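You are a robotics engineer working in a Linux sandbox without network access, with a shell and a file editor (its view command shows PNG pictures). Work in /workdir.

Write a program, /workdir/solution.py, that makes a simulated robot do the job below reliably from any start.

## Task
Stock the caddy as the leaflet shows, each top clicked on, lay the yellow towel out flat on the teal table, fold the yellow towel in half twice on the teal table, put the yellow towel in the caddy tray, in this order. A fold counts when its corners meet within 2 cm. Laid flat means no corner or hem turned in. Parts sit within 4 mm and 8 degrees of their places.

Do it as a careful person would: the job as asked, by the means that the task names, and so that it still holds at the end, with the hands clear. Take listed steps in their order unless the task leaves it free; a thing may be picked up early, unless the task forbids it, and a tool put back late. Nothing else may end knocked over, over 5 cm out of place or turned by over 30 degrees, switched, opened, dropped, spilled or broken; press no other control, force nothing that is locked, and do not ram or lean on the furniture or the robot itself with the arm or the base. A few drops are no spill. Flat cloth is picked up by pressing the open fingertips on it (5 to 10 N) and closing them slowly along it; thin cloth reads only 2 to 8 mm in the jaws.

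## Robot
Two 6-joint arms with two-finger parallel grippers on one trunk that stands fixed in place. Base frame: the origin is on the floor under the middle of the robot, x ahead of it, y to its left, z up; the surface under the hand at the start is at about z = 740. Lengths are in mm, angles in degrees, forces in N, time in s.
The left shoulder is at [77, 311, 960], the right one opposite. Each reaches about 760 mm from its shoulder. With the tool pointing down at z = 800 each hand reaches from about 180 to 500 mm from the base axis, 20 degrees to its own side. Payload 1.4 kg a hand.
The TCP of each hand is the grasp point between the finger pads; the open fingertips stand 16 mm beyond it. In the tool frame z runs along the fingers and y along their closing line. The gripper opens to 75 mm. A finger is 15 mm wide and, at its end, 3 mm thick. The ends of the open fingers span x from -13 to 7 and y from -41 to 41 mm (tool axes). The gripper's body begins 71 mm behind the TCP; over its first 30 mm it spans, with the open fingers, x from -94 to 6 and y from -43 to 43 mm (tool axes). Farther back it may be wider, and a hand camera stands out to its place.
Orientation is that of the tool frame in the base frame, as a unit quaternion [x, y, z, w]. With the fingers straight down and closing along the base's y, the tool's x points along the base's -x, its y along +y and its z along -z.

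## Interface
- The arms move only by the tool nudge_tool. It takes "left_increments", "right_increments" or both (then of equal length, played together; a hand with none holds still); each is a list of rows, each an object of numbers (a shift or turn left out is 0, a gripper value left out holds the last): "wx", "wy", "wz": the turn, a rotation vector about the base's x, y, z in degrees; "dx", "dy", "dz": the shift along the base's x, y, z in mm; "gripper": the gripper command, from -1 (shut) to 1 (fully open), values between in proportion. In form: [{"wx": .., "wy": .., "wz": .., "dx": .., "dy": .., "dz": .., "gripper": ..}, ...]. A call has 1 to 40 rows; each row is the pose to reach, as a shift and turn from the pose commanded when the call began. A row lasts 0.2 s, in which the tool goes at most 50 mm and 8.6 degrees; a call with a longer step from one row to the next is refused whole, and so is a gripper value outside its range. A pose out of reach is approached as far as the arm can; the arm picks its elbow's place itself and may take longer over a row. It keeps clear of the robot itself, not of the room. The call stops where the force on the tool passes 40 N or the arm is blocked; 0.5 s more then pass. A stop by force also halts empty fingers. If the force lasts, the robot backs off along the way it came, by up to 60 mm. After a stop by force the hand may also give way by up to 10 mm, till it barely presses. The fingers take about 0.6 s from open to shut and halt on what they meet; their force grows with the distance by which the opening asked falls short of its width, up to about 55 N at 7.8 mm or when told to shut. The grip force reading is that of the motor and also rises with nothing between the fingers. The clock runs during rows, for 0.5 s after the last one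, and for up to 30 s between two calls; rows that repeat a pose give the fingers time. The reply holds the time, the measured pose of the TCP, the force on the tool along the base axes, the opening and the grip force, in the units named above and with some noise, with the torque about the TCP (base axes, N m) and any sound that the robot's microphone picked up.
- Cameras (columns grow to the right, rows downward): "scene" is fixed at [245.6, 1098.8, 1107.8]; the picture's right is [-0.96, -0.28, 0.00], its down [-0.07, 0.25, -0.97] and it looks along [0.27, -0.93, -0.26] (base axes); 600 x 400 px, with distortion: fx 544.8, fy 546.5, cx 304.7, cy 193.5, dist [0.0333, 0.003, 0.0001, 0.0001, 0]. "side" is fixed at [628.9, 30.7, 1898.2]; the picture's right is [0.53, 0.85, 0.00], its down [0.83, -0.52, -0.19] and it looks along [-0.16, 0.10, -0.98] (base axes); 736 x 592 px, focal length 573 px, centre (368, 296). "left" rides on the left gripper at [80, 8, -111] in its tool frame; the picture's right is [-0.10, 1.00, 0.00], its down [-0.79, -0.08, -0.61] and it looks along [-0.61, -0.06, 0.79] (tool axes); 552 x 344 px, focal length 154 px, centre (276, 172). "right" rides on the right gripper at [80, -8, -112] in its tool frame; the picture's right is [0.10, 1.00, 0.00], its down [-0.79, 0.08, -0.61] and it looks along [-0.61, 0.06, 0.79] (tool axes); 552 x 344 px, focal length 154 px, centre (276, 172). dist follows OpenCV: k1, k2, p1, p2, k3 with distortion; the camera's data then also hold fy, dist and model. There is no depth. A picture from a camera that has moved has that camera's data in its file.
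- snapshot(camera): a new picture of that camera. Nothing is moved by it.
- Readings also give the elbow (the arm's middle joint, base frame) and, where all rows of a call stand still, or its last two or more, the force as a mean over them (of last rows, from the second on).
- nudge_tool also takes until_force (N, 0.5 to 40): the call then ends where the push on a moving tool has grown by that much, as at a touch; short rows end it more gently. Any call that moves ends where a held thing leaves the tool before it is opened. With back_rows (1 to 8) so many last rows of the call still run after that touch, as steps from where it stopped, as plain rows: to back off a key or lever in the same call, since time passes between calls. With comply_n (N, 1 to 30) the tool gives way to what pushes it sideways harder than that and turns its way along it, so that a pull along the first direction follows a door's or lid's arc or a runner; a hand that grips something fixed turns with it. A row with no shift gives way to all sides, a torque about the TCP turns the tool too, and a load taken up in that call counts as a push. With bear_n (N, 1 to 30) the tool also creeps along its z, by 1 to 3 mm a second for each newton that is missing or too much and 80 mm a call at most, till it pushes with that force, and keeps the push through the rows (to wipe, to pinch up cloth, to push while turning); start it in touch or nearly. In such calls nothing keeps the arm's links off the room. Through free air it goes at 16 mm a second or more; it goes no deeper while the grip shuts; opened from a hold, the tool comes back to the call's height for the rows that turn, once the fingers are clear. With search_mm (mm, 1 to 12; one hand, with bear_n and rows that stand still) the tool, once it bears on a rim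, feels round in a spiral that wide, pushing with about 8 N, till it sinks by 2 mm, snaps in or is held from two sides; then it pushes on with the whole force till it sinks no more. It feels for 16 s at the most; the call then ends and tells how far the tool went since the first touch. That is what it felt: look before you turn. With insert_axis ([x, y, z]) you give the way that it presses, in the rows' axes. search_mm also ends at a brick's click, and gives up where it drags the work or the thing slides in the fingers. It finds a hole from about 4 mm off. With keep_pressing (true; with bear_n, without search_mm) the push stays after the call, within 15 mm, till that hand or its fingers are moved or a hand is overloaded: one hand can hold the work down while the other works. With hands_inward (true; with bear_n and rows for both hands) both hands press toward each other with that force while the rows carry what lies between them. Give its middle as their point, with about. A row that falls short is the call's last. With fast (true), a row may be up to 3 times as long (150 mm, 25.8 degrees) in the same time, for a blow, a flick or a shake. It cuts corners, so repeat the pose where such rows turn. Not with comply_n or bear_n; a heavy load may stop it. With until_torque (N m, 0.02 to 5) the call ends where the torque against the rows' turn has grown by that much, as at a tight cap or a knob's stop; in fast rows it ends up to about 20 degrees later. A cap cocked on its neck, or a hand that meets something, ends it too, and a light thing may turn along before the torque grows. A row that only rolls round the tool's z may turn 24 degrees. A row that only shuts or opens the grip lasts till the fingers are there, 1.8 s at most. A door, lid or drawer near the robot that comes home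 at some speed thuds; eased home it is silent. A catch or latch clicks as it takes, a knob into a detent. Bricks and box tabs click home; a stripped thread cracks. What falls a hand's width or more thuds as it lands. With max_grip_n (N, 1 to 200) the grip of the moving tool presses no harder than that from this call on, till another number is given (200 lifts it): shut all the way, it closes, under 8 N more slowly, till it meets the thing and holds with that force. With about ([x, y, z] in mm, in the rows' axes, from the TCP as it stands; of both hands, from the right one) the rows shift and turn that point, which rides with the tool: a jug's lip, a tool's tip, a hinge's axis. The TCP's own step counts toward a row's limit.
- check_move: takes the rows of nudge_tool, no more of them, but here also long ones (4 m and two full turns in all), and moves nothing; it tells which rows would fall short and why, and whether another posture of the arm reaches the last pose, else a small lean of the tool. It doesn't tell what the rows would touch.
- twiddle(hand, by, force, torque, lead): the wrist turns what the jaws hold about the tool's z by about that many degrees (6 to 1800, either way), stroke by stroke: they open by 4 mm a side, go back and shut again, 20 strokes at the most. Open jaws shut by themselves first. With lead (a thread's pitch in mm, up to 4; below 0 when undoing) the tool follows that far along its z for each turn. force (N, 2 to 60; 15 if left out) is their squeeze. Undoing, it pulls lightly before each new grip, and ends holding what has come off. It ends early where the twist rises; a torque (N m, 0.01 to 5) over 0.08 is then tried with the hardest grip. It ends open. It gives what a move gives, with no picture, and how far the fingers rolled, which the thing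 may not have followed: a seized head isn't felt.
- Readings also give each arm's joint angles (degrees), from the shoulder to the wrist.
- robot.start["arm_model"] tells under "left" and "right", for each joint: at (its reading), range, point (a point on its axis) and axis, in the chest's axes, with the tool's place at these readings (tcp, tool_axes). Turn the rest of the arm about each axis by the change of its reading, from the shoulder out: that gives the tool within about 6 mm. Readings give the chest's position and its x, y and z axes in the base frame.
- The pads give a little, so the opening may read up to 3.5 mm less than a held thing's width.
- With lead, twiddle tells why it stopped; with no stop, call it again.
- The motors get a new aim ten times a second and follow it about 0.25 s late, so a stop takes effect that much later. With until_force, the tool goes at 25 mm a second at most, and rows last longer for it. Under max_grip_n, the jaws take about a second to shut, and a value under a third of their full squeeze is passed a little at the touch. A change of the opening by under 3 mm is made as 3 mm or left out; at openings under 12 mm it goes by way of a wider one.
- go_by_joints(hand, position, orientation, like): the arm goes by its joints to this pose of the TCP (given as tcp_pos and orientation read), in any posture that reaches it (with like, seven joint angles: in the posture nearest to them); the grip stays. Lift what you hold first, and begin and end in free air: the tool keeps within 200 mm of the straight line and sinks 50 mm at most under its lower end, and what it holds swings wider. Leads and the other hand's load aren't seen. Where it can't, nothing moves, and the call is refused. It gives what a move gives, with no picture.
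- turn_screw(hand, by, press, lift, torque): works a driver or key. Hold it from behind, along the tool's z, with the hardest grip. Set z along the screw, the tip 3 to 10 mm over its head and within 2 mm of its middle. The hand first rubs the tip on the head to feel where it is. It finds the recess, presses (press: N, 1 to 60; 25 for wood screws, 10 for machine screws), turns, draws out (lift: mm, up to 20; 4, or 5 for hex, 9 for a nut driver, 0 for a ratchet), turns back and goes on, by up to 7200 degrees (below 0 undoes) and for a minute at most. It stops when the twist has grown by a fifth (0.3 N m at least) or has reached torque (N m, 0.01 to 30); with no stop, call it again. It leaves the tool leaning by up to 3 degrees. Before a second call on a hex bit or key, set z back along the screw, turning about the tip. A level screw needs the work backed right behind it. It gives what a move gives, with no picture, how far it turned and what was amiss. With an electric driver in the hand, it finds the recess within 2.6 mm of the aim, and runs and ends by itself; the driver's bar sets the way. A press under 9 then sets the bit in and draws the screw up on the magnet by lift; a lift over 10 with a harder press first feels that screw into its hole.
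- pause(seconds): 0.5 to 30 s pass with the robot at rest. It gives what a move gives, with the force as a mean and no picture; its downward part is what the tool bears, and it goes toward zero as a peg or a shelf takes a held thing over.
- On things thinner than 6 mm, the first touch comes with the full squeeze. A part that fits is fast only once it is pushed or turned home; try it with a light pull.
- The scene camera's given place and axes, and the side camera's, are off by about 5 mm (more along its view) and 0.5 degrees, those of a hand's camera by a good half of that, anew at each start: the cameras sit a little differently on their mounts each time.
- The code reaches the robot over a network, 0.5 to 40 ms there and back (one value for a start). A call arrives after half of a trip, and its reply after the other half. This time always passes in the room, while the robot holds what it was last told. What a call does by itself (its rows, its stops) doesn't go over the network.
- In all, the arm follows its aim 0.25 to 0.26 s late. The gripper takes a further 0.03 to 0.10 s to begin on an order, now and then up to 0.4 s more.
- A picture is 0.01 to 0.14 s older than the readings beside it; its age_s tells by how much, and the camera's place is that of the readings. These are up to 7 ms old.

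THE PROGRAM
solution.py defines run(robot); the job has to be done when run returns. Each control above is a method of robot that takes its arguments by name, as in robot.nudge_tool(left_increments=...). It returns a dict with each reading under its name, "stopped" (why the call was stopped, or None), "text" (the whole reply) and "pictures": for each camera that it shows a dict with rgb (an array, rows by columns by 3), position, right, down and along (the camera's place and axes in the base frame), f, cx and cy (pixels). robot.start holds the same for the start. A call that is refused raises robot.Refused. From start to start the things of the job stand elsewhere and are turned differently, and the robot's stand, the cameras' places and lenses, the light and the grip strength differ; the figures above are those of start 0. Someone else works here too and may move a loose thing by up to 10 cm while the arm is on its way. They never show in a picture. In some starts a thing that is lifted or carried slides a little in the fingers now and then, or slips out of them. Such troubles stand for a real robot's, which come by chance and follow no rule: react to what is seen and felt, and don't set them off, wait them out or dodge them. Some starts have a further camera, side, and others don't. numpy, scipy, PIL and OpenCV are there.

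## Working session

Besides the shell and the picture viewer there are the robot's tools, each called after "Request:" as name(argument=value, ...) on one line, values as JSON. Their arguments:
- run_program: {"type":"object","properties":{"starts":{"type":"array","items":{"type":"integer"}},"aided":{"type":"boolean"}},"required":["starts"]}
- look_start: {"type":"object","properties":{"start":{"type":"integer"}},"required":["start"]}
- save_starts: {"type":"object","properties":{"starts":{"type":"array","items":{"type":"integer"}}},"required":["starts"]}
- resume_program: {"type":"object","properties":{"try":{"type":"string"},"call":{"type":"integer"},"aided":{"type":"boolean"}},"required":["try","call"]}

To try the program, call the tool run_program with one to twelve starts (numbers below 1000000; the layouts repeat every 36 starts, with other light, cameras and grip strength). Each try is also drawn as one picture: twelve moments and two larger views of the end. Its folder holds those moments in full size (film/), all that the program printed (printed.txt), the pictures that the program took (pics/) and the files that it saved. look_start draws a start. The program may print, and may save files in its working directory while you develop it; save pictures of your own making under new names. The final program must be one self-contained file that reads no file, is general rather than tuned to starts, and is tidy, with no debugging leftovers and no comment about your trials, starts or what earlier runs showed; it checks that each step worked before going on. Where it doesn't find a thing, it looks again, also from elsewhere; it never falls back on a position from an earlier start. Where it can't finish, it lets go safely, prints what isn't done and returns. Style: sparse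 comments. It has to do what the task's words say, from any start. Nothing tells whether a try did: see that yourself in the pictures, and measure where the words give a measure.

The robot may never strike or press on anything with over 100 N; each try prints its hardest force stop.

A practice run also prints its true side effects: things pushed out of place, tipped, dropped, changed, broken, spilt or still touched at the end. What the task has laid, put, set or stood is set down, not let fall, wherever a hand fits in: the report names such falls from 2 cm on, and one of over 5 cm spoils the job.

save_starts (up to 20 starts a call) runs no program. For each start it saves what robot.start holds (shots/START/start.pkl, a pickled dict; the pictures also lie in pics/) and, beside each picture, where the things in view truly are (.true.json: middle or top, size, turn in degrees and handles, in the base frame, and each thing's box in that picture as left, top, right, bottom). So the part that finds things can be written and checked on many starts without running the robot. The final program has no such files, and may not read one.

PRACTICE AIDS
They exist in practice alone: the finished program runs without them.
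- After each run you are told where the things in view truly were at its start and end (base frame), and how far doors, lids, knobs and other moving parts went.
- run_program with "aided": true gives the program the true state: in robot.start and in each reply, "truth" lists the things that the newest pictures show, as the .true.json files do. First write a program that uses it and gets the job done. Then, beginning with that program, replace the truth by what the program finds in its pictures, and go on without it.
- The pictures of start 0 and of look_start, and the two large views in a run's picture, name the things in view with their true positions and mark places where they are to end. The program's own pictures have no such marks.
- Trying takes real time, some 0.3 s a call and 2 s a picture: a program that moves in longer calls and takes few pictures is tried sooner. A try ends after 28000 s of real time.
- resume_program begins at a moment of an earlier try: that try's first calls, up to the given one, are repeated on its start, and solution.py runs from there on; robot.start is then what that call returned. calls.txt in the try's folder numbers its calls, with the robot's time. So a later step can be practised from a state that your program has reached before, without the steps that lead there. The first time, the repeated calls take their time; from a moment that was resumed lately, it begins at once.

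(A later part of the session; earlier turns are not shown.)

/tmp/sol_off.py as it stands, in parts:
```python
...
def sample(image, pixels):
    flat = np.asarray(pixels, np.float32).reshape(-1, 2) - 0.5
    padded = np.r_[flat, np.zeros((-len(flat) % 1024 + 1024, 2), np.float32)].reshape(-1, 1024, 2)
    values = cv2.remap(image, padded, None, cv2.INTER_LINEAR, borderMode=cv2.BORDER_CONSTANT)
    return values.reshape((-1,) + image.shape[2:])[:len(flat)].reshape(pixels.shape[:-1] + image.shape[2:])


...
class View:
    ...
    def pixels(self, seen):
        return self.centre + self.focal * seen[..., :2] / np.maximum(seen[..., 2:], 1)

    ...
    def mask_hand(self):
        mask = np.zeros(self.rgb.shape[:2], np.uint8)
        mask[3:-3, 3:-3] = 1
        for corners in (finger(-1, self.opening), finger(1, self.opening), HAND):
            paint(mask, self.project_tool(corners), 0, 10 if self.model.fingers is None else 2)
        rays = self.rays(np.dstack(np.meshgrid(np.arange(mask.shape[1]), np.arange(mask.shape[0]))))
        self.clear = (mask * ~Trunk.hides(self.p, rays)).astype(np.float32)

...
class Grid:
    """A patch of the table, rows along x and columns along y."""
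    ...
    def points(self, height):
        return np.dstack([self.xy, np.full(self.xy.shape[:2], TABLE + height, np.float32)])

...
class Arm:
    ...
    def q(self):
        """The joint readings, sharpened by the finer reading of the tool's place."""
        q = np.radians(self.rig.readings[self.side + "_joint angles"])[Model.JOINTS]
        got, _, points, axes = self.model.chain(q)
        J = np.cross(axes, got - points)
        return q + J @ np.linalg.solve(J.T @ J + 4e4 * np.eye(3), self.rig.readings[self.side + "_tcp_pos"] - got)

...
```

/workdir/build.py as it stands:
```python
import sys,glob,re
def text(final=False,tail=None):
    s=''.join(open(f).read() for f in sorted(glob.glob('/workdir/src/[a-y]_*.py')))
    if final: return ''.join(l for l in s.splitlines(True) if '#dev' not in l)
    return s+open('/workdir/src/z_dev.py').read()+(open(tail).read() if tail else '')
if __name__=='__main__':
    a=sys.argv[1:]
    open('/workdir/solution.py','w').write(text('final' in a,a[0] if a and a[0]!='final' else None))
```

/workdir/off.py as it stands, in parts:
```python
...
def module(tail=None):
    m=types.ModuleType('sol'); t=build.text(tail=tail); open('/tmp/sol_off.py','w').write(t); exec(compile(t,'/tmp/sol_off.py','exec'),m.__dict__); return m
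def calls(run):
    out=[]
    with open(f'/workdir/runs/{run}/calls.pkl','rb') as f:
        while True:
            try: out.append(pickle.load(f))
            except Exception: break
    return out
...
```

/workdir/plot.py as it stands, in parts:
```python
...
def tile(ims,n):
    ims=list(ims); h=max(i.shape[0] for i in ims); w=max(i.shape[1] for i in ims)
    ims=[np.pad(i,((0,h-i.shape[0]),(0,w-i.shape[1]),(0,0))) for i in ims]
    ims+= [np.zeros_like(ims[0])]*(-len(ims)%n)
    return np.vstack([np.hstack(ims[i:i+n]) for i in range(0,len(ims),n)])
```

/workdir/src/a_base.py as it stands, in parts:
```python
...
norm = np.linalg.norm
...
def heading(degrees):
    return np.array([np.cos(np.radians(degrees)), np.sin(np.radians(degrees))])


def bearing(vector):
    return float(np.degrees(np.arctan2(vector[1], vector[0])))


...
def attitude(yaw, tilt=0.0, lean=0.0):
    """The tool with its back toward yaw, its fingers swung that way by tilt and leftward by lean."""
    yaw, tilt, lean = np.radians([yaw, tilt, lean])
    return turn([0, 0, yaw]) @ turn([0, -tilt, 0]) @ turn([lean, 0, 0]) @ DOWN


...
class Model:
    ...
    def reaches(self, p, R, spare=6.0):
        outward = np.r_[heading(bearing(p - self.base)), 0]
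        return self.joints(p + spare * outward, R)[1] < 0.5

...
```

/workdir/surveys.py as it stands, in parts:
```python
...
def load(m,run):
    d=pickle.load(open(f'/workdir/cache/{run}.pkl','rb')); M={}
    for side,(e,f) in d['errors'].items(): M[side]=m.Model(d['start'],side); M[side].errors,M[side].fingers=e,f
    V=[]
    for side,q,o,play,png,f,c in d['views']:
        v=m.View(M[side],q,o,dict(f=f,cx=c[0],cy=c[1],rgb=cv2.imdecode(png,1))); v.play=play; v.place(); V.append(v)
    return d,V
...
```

```bash
cd /workdir; grep -h RESULT runs/010_*/notes.txt | cut -d' ' -f5- | sort; cat runs/010_start4/notes.txt; grep -h "pressed" runs/010_*/notes.txt | cut -d' ' -f5- | head -24
```

```text
cross 15 45 width 2.40 true corner [-0.  -0.3  2.9] 2.87
cross 15 45 width 3.10 true corner [-1.5 -3.4  2.7] 4.62
cross 15 45 width 3.50 true corner [-7.4 -8.   5.8] 12.32
cross 15 45 width 3.50 true corner [-9.3 -7.  -0.2] 11.62
cross 15 45 width 3.80 true corner [ -0.4 -14.2  -0.6] 14.17
cross 15 45 width 5.10 true corner [ -3.8 -10.2  11. ] 15.49
cross 25 36 width 0.00 true corner [-13.2 -22.4 -30. ] 39.70
cross 25 36 width 0.00 true corner [-18.7 -14.9 -35.6] 42.87
cross 25 36 width 2.80 true corner [-18.6 -16.3   1.8] 24.84
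cross 25 36 width 3.20 true corner [-10.2 -18.4  -0. ] 21.04
cross 25 36 width 3.60 true corner [-12.5 -15.4  -6.2] 20.77
cross 25 36 width 4.00 true corner [-12.6 -19.8   4.1] 23.85
cross 25 36 width 4.80 true corner [ -5.3 -17.3   6.8] 19.29
cross 35 50 width 0.00 true corner [-13.4 -35.7 -29.1] 47.95
cross 35 50 width 4.30 true corner [-12.6 -23.4   8.5] 27.92
cross 35 50 width 5.10 true corner [ -6.9 -21.8  12.7] 26.15
cross 35 50 width 5.20 true corner [-20.1 -28.6  -1.4] 35.00
diag 17 40 width 3.60 true corner [-0.5  0.3  3.4] 3.41
diag 17 40 width 3.80 true corner [-3.3  2.8  0.9] 4.43
diag 17 40 width 5.10 true corner [-0.2  2.8 11.1] 11.44
diag 17 40 width 5.40 true corner [-3.8  1.5  2.1] 4.60
diag 26 60 width 3.80 true corner [-0.   1.1  1. ] 1.45
diag 26 60 width 4.20 true corner [ 0.2 -0.4  2.1] 2.14
diag 26 60 width 4.20 true corner [0.7 1.2 0.3] 1.37
diag 26 60 width 4.40 true corner [0.2 0.8 2.8] 2.91
diag 26 60 width 6.60 true corner [ 0.1 -0.3  2.4] 2.38
diag 26 60 width 6.80 true corner [1.  0.3 1.6] 1.93
diag 26 60 width 7.90 true corner [-1.1  0.3  8.8] 8.89
diag 30 40 width 0.00 true corner [-15.3 -28.5 -51.5] 60.79
diag 30 40 width 4.00 true corner [-4.3  0.1 -9.1] 10.05
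diag 30 40 width 4.20 true corner [ -4.4  -2.  -10.1] 11.18
diag 30 40 width 4.30 true corner [ -2.6  -1.4 -12.1] 12.42
diag 30 40 width 6.00 true corner [ -3.5  -2.8 -10.9] 11.76
diag 30 40 width 6.20 true corner [ -4.3   4.7 -11.1] 12.74
hem 10 28 width 2.40 true corner [-6.  -6.  -6.2] 10.47
hem 10 28 width 2.70 true corner [-8.  -1.4  8.7] 11.90
hem 10 28 width 3.20 true corner [ -4.6 -11.5 -15.5] 19.87
hem 10 28 width 3.60 true corner [ 2.1 -6.6 -3.6] 7.84
hem 16 40 width 3.50 true corner [-8.8  3.  -0. ] 9.27
hem 16 40 width 3.80 true corner [ 1.4 -3.7  0.1] 3.95
hem 16 40 width 4.50 true corner [ 2.4 -7.   0.9] 7.49
hem 16 40 width 5.00 true corner [-6.  -3.   6.2] 9.15
hem 16 40 width 5.70 true corner [ 4.  -3.5  1.7] 5.59
hem 25 40 width 4.00 true corner [ -6.9  -5.8 -10.1] 13.54
hem 25 40 width 4.00 true corner [ 3.4 -3.  -9.5] 10.53
hem 25 40 width 4.20 true corner [ -6.   -8.6 -11.8] 15.77
hem 25 40 width 4.90 true corner [ -4.4  -9.7 -13.9] 17.54
hem 25 40 width 5.50 true corner [ -5.   -9.5 -13.2] 17.07
[21 27s 54r] survey caddy [466.8 305.8   0. ] off [-3.2  0.8  0. ] leaflet [650.  395.    0.1] {'bottle': array([513.5,  85. ]), 'tin': array([390. , -69.4]), 'applicator': array([430.9,  62.4]), 'cap': array([660.5, -65.8]), 'lid': array([539.2,  -5.9]), 'grip': array([638.7,  37.8])}
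[23 36s 62r] corner [-1.5 -6.1] 3.00 92.27 3.67 (72.0, 94.0)
[25 42s 73r] pressed cross 25 36 [ 0.6 -0.2  3. ] [ 0.6 -0.7 10.9]
[27 50s 97r] shut 3.60 [-0.4 -0.3  3.3] [ 0.9 -0.8  9. ]
[28 50s 98r] true [ -8.  -20.   -0.3]
[30 52s 104r] RESULT cross 25 36 width 3.20 true corner [-10.2 -18.4  -0. ] 21.04
[33 72s 149r] corner [-1.3 -5.2] 3.00 90.18 2.54 (82.0, 76.0)
[35 77s 159r] pressed diag 30 40 [ 0.  -1.3  3.2] [ 3.  -0.4 10.3]
[37 80s 173r] shut 4.30 [1.1 1.3 3.1] [1.8 0.1 8.9]
[38 80s 174r] true [-1.8 -3.  -2.1]
[40 82s 182r] RESULT diag 30 40 width 4.30 true corner [ -2.6  -1.4 -12.1] 12.42
[43 102s 247r] corner [-0.9 -5.1] 3.00 104.01 2.98 (68.0, 60.0)
[45 106s 258r] pressed hem 25 40 [ 0.4 -0.5  3.1] [ 3.4 -0.8  9.6]
[47 114s 289r] shut 6.80 [-1.5  0.8  3.7] [-0.7 -0.1 10.6]
[48 114s 291r] true [-0.3 -8.6 -2.7]
[50 116s 297r] RESULT hem 25 40 width 4.00 true corner [ 3.4 -3.  -9.5] 10.53
[53 122s 309r] corner [-1.3 -5.7] 5.00 100.45 2.53 (68.0, 62.0)
[55 126s 317r] pressed diag 26 60 [-0.1 -0.6  2.9] [-0.4 -1.4  9.7]
[57 135s 336r] shut 6.80 [1.9 7.2 2.7] [-0.9  1.3  9.7]
[58 135s 337r] true [1.5 1.2 3.3]
[60 137s 342r] RESULT diag 26 60 width 6.80 true corner [1.  0.3 1.6] 1.93
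hem 16 40 [-0.5  0.6  2.2] [-1.4 -0.6  9. ]
cross 15 45 [0.7 0.2 2. ] [0.2 0.  8.6]
hem 10 28 [ 0.1 -0.6  2.6] [-0.7  0.6  9.7]
cross 35 50 [0.2 0.7 2.2] [-1.   0.1  8.9]
diag 26 60 [-0.1 -0.   1.8] [-0.6 -0.2  9. ]
diag 17 40 [ 0.9 -0.1  1.9] [-0.6 -0.6  9.4]
hem 16 40 [-0.5  1.4  1.8] [-0.7 -0.5  8.4]
cross 15 45 [-0.6  0.  -1.2] [-0.2 -1.4  7.3]
cross 25 36 [-0.3  0.2  2.8] [-0.4 -0.7  9.7]
diag 30 40 [ 0.5 -0.4  2.5] [ 0.3 -0.3  9.1]
hem 25 40 [0.4 1.1 2.7] [ 0.  -0.2  8.9]
diag 26 60 [-0.   0.4  1.9] [ 1.6 -1.3  9.6]
diag 26 60 [-0.3  1.4 -0.4] [-1.9  0.3  7.9]
diag 17 40 [ 1.3  0.7 -0.1] [ 1.7 -0.5  7.5]
hem 16 40 [ 0.5 -0.1  0.1] [-0.8  1.   6.8]
cross 15 45 [-1.8  1.9 -2.6] [-0.8  0.4  7.4]
diag 26 60 [ 0.4 -0.2  1.9] [ 0.7 -0.7  8.4]
diag 17 40 [ 0.9 -0.6  1.6] [ 0.3 -0.9  9.7]
hem 16 40 [0.6 0.5 1.8] [ 0.  -0.1  8.9]
cross 15 45 [-0.1 -0.3 -0.8] [-0.5  0.   8.5]
hem 10 28 [-1.5  0.8  2.1] [-0.9  0.6  8.9]
cross 35 50 [ 0.2 -0.8  2. ] [-0.4 -0.7 11.1]
cross 25 36 [-0.4 -0.8  2.3] [ 0.  -0.6  8.8]
diag 30 40 [-0.4  0.4  2.4] [-0.1 -0.3  8.8]
```

```bash
cd /workdir && sed -n 20,46p runs/010_start4/calls.txt | cut -c1-200; python3 - <<'E'
import cv2,glob,numpy as np
from plot import tile
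ims=[]
for r in ['4','5','7']:
    fs=sorted(glob.glob(f'runs/010_start{r}/0*.png'))
    res=[l.split('RESULT')[1][:14] for l in open(f'runs/010_start{r}/notes.txt') if 'RESULT' in l]
    for k,f in enumerate(fs):
        if 'before' in f: continue
        im=cv2.resize(cv2.imread(f)[60:200,200:360],None,fx=1.9,fy=1.9,interpolation=cv2.INTER_CUBIC); cv2.putText(im,res[k//4],(2,14),0,.5,(255,255,255)); ims.append(im)
cv2.imwrite('v/a.png',tile(ims,6))
E
```

```text
20 26.9 s snapshot
21 26.9 s snapshot
22 35.9 s nudge_tool
23 35.9 s snapshot
24 39.3 s nudge_tool
25 41.6 s nudge_tool
26 41.6 s snapshot
27 50.1 s nudge_tool
28 50.1 s snapshot
29 51.9 s nudge_tool
30 51.9 s snapshot
31 69.2 s nudge_tool
32 72.4 s nudge_tool
33 72.4 s snapshot
34 74.6 s nudge_tool
35 76.9 s nudge_tool
36 76.9 s snapshot
37 80.5 s nudge_tool
38 80.5 s snapshot
39 82.2 s nudge_tool
40 82.2 s snapshot
41 99.5 s nudge_tool
42 101.5 s nudge_tool
43 101.5 s snapshot
44 103.5 s nudge_tool
45 105.8 s nudge_tool
46 105.8 s snapshot
```

View /workdir/v/a.png

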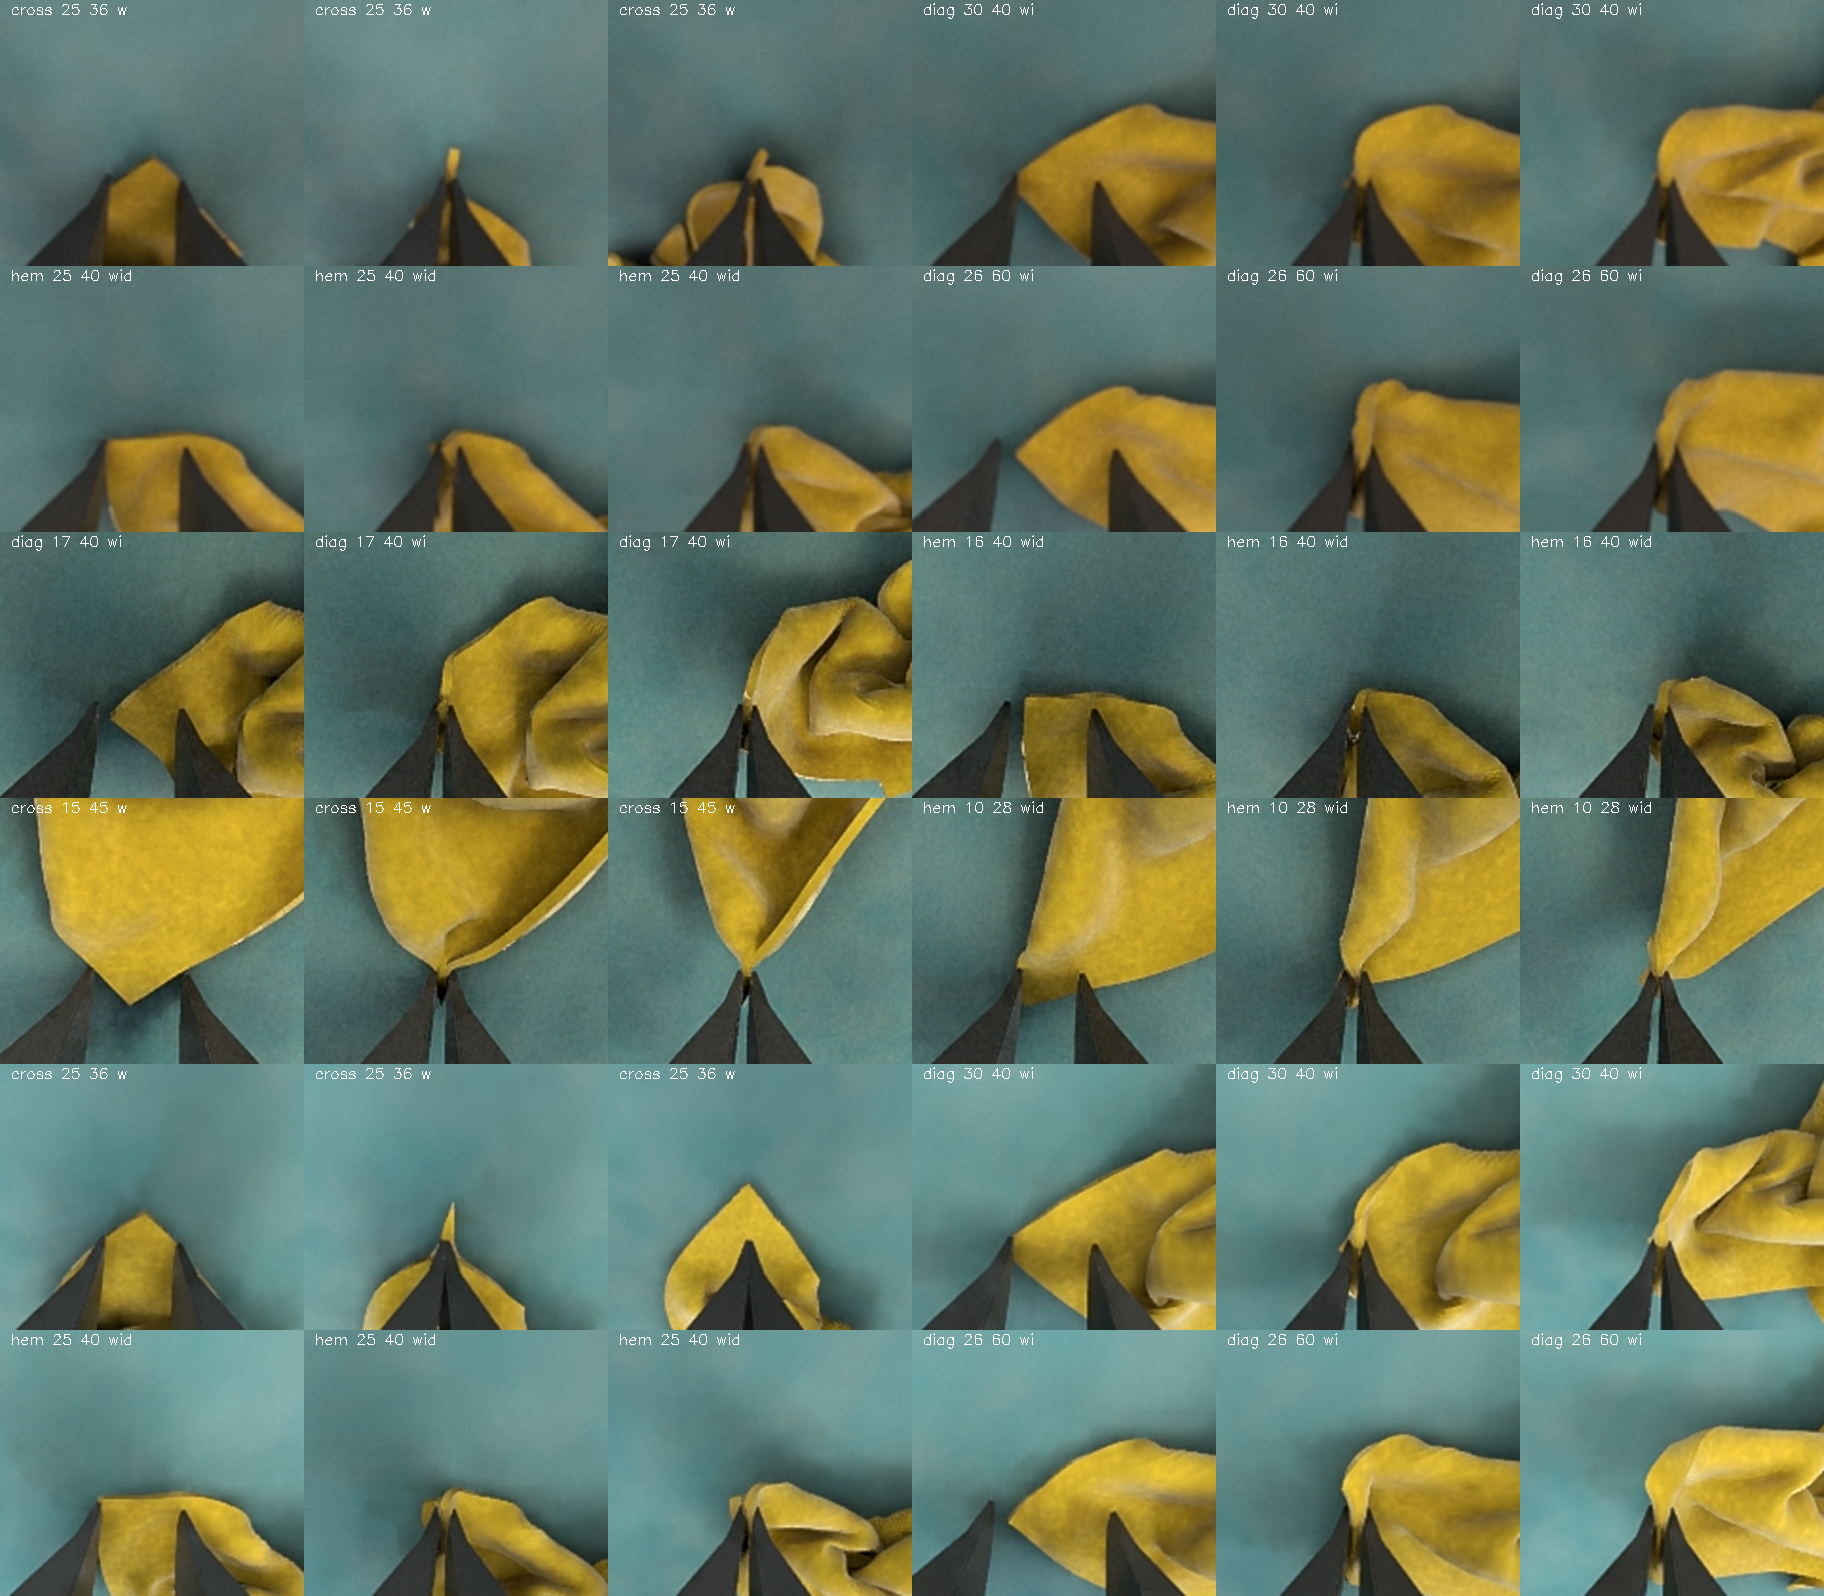

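```bash
cd /workdir && python3 - <<'E'
from off import *
c=calls('010_start4')
for i in (22,27,31,37):
    print(i,c[i][0],len(c[i][1]['right_increments']),c[i][2]['time']-c[i-1][2]['time'])
    if i!=22:
        for r in c[i][1]['right_increments']: print('   ',np.round(list(r.values()),2))
    print(c[i][2]['text'].splitlines()[-4:])
E
for s in 5 7 8; do awk '{print $2}' runs/010_start$s/calls.txt | sed -n 21,62p | tr '\n' ' '; echo; done
```

```text
27.5 36.3 36.3 38.7 41.0 41.1 45.1 45.1 47.0 47.0 55.0 56.9 56.9 59.1 61.5 61.5 70.0 70.0 72.0 72.0 89.3 91.3 91.3 95.3 97.6 97.7 105.2 105.2 107.2 107.2 110.7 114.8 114.8 118.2 120.5 120.5 122.8 122.8 124.8 124.8 142.1 
27.4 37.3 37.3 39.6 41.7 41.7 50.2 50.3 52.2 52.2 55.0 56.9 56.9 60.1 62.2 62.3 67.1 67.1 69.1 69.1 77.2 80.4 80.4 82.6 84.9 85.0 88.9 88.9 90.9 90.9 103.6 105.2 105.2 108.0 110.2 110.2 119.0 119.1 121.0 121.0 124.0 
26.9 36.6 36.6 39.4 41.5 41.5 45.0 45.0 47.0 47.0 50.4 53.1 53.1 55.7 58.0 58.0 66.6 66.6 68.5 68.5 72.1 74.4 74.4 76.4 78.7 78.7 82.1 82.1 84.0 84.0 87.6 89.5 89.5 91.5 93.8 93.8 102.6 102.6 104.5 104.5 107.9 Traceback (most recent call last):
  File "<stdin>", line 4, in <module>
KeyError: 'time'
```

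```bash
cd /workdir && python3 - <<'E'
from off import *
c=calls('010_start4')
print(c[30][2].keys())
for i in (27,31,37):
    print(i,c[i][0],len(c[i][1]['right_increments']),c[i][2]['time'])
    for r in c[i][1]['right_increments']: print('   ',np.round(list(r.values()),2))
    print(c[i][2]['text'].splitlines()[-4:])
E
```

```text
dict_keys(['stopped', 'text', 'taken', 'truth', 'pictures'])
27 nudge_tool 10 50.1
    [ 0.    0.    0.    0.    0.    0.   -0.16]
    [ 0.    0.    0.    0.    0.    0.   -0.28]
    [ 0.   0.   0.   0.   0.   0.  -0.4]
    [ 0.    0.    0.    0.    0.    0.   -0.52]
    [ 0.    0.    0.    0.    0.    0.   -0.64]
    [ 0.    0.    0.    0.    0.    0.   -0.76]
    [ 0.    0.    0.    0.    0.    0.   -0.88]
    [ 0.  0.  0.  0.  0.  0. -1.]
    [ 0.  0.  0.  0.  0.  0. -1.]
    [ 0.  0.  0.  0.  0.  0. -1.]
['right_elbow: [280.2, -328.9, 1129.9]', "right joints allow a turn about the tool's z of: [200.0, -40.0]", 'chest position: [-0.2, 0.3, 960.1]', 'chest axes: [[1.0, 0.0, 0.0002], [0.0, 1.0, -0.0001], [-0.0002, 0.0001, 1.0]]']
31 nudge_tool 12 69.2
    [-1.800e+00 -4.700e+00 -1.118e+01 -0.000e+00 -1.000e-02 -0.000e+00
 -1.000e+00]
    [-3.610e+00 -9.400e+00 -2.236e+01 -1.000e-02 -2.000e-02 -0.000e+00
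 -1.000e+00]
    [-5.410e+00 -1.410e+01 -3.354e+01 -1.000e-02 -4.000e-02 -0.000e+00
 -1.000e+00]
    [-7.210e+00 -1.880e+01 -4.473e+01 -2.000e-02 -5.000e-02 -0.000e+00
 -1.000e+00]
    [-9.010e+00 -2.350e+01 -5.591e+01 -2.000e-02 -6.000e-02 -0.000e+00
 -1.000e+00]
    [-9.010e+00 -2.350e+01 -5.591e+01 -2.000e-02 -6.000e-02 -0.000e+00
 -7.300e-01]
    [-9.010e+00 -2.350e+01 -5.591e+01 -2.000e-02 -6.000e-02 -0.000e+00
 -4.700e-01]
    [-9.010e+00 -2.350e+01 -5.591e+01 -2.000e-02 -6.000e-02 -0.000e+00
 -2.000e-01]
    [-8.970e+00 -2.346e+01 -4.059e+01 -2.000e-02 -6.000e-02 -0.000e+00
 -2.000e-01]
    [-8.920e+00 -2.342e+01 -2.527e+01 -2.000e-02 -5.000e-02 -0.000e+00
 -2.000e-01]
    [-8.870e+00 -2.338e+01 -9.960e+00 -2.000e-02 -5.000e-02 -0.000e+00
 -2.000e-01]
    [-8.870e+00 -2.338e+01 -9.960e+00 -2.000e-02 -5.000e-02 -0.000e+00
 -2.000e-01]
['right_elbow: [262.0, -338.0, 1148.0]', "right joints allow a turn about the tool's z of: [210.0, -30.0]", 'chest position: [-0.1, 0.2, 960.1]', 'chest axes: [[1.0, 0.0, 0.0], [0.0, 1.0, 0.0], [0.0, 0.0, 1.0]]']
37 nudge_tool 10 80.5
    [ 0.    0.    0.    0.    0.    0.   -0.07]
    [ 0.   0.   0.   0.   0.   0.  -0.2]
    [ 0.    0.    0.    0.    0.    0.   -0.33]
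    [ 0.    0.    0.    0.    0.    0.   -0.47]
    [ 0.   0.   0.   0.   0.   0.  -0.6]
    [ 0.    0.    0.    0.    0.    0.   -0.73]
    [ 0.    0.    0.    0.    0.    0.   -0.87]
    [ 0.  0.  0.  0.  0.  0. -1.]
    [ 0.  0.  0.  0.  0.  0. -1.]
    [ 0.  0.  0.  0.  0.  0. -1.]
['right_elbow: [284.8, -365.0, 1114.0]', "right joints allow a turn about the tool's z of: [110.0, -120.0]", 'chest position: [-0.2, 0.3, 960.1]', 'chest axes: [[1.0, 0.0, 0.0002], [0.0, 1.0, -0.0001], [-0.0002, 0.0001, 1.0]]']
```

```bash
cd /workdir && cat > t34.py <<'E'
from surveys import *
m=module(); d,V=load(m,'009_start0')
M={'left':V[0].model,'right':V[-1].model}
import itertools
for side,centres in (('right',[(440,-200),(470,50),(450,-420)]),('left',[(440,-200),(470,50)])):
    mod=M[side]; v=[v for v in V if v.model is mod][2]; v.p=v.p*0+[900,0,800]; v.mask_hand(); clear=v.clear; shift,axes=mod.eye()
    for c in centres:
        g=m.Grid(np.array(c)-210,np.array(c)+211,42); P=g.points(0).reshape(-1,3); out=[]
        rad=m.bearing(np.array(c)-mod.base[:2])
        for yaw,tilt,lean in itertools.product((-110,-90,-60,-30,0,30,60,90,110),(-30,-15,0,15,30),(-30,-15,0,15,30)):
            R=m.attitude(rad+yaw,tilt,lean)
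            pos=np.array([[*(c+a*m.heading(rad)+b*m.heading(rad+90)),740+h] for a in range(-300,1,50) for b in range(-200,201,50) for h in (200,260,320)])
            eye=pos+R@shift; off=P[None]-eye[:,None]; seen=off@(R@axes); px=v.pixels(seen)
            vis=m.sample(clear,px)*(seen[...,2]>20); q=vis*np.minimum(300*-off[...,2]/(off**2).sum(2),.6)**2
            s=q.mean(1)/.36
            for k in np.argsort(-s)[:40]: out.append((s[k],vis[k].mean(),yaw,tilt,lean,pos[k],R))
        out.sort(key=lambda o:-o[0]); n=0
        for o in out[:6000]:
            if mod.reaches(o[5],o[6],10):
                rel=o[5][:2]-c
                print(side,c,'%.2f %.2f'%o[:2],o[2:5],round(rel@m.heading(rad)),round(rel@m.heading(rad+90)),o[5][2]-740,'r',round(m.norm(o[5][:2]-mod.base[:2]))); n+=1
                if n==5: break
E
python3 t34.py
```

```text
right (440, -200) 0.84 0.89 (-110, -15, 0) -50 0 260.0 r 343
right (440, -200) 0.83 0.87 (110, -15, 0) 0 50 260.0 r 396
right (440, -200) 0.83 0.90 (60, -15, -30) 0 0 260.0 r 393
right (440, -200) 0.82 0.88 (60, -15, -15) 0 0 260.0 r 393
right (440, -200) 0.82 0.85 (110, -15, -15) 0 50 260.0 r 396
right (470, 50) 0.82 0.88 (110, -15, -15) 0 0 260.0 r 539
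right (470, 50) 0.82 0.93 (110, -30, -15) -50 100 260.0 r 499
right (470, 50) 0.82 0.86 (110, -15, -30) 0 50 260.0 r 541
right (470, 50) 0.82 0.93 (110, -30, -30) -50 100 260.0 r 499
right (470, 50) 0.81 0.86 (110, -15, -15) -50 50 260.0 r 492
right (450, -420) 0.84 0.90 (90, -30, -30) 0 100 200.0 r 420
right (450, -420) 0.84 0.89 (90, -15, -15) 0 0 260.0 r 408
right (450, -420) 0.83 0.92 (90, -30, -15) 0 100 260.0 r 420
right (450, -420) 0.82 0.93 (90, -30, -30) 0 100 260.0 r 420
right (450, -420) 0.82 0.93 (90, -15, -15) 0 50 320.0 r 411
left (440, -200) 0.82 0.93 (-110, -30, 30) -50 -100 260.0 r 587
left (440, -200) 0.79 0.83 (-110, -30, 30) 0 -100 200.0 r 636
left (440, -200) 0.78 0.85 (-110, -30, 30) -50 -100 200.0 r 587
left (440, -200) 0.78 0.81 (-110, -30, 30) 0 -50 200.0 r 630
left (440, -200) 0.78 0.88 (-110, -15, 30) -50 0 260.0 r 578
left (470, 50) 0.83 0.91 (110, -30, -15) 0 100 260.0 r 491
left (470, 50) 0.82 0.86 (-110, -15, 15) 0 -50 260.0 r 483
left (470, 50) 0.81 0.85 (-90, -15, 15) 0 0 260.0 r 480
left (470, 50) 0.81 0.87 (110, -15, -15) 0 0 260.0 r 480
left (470, 50) 0.80 0.85 (-110, -15, 15) -50 -50 260.0 r 433
```

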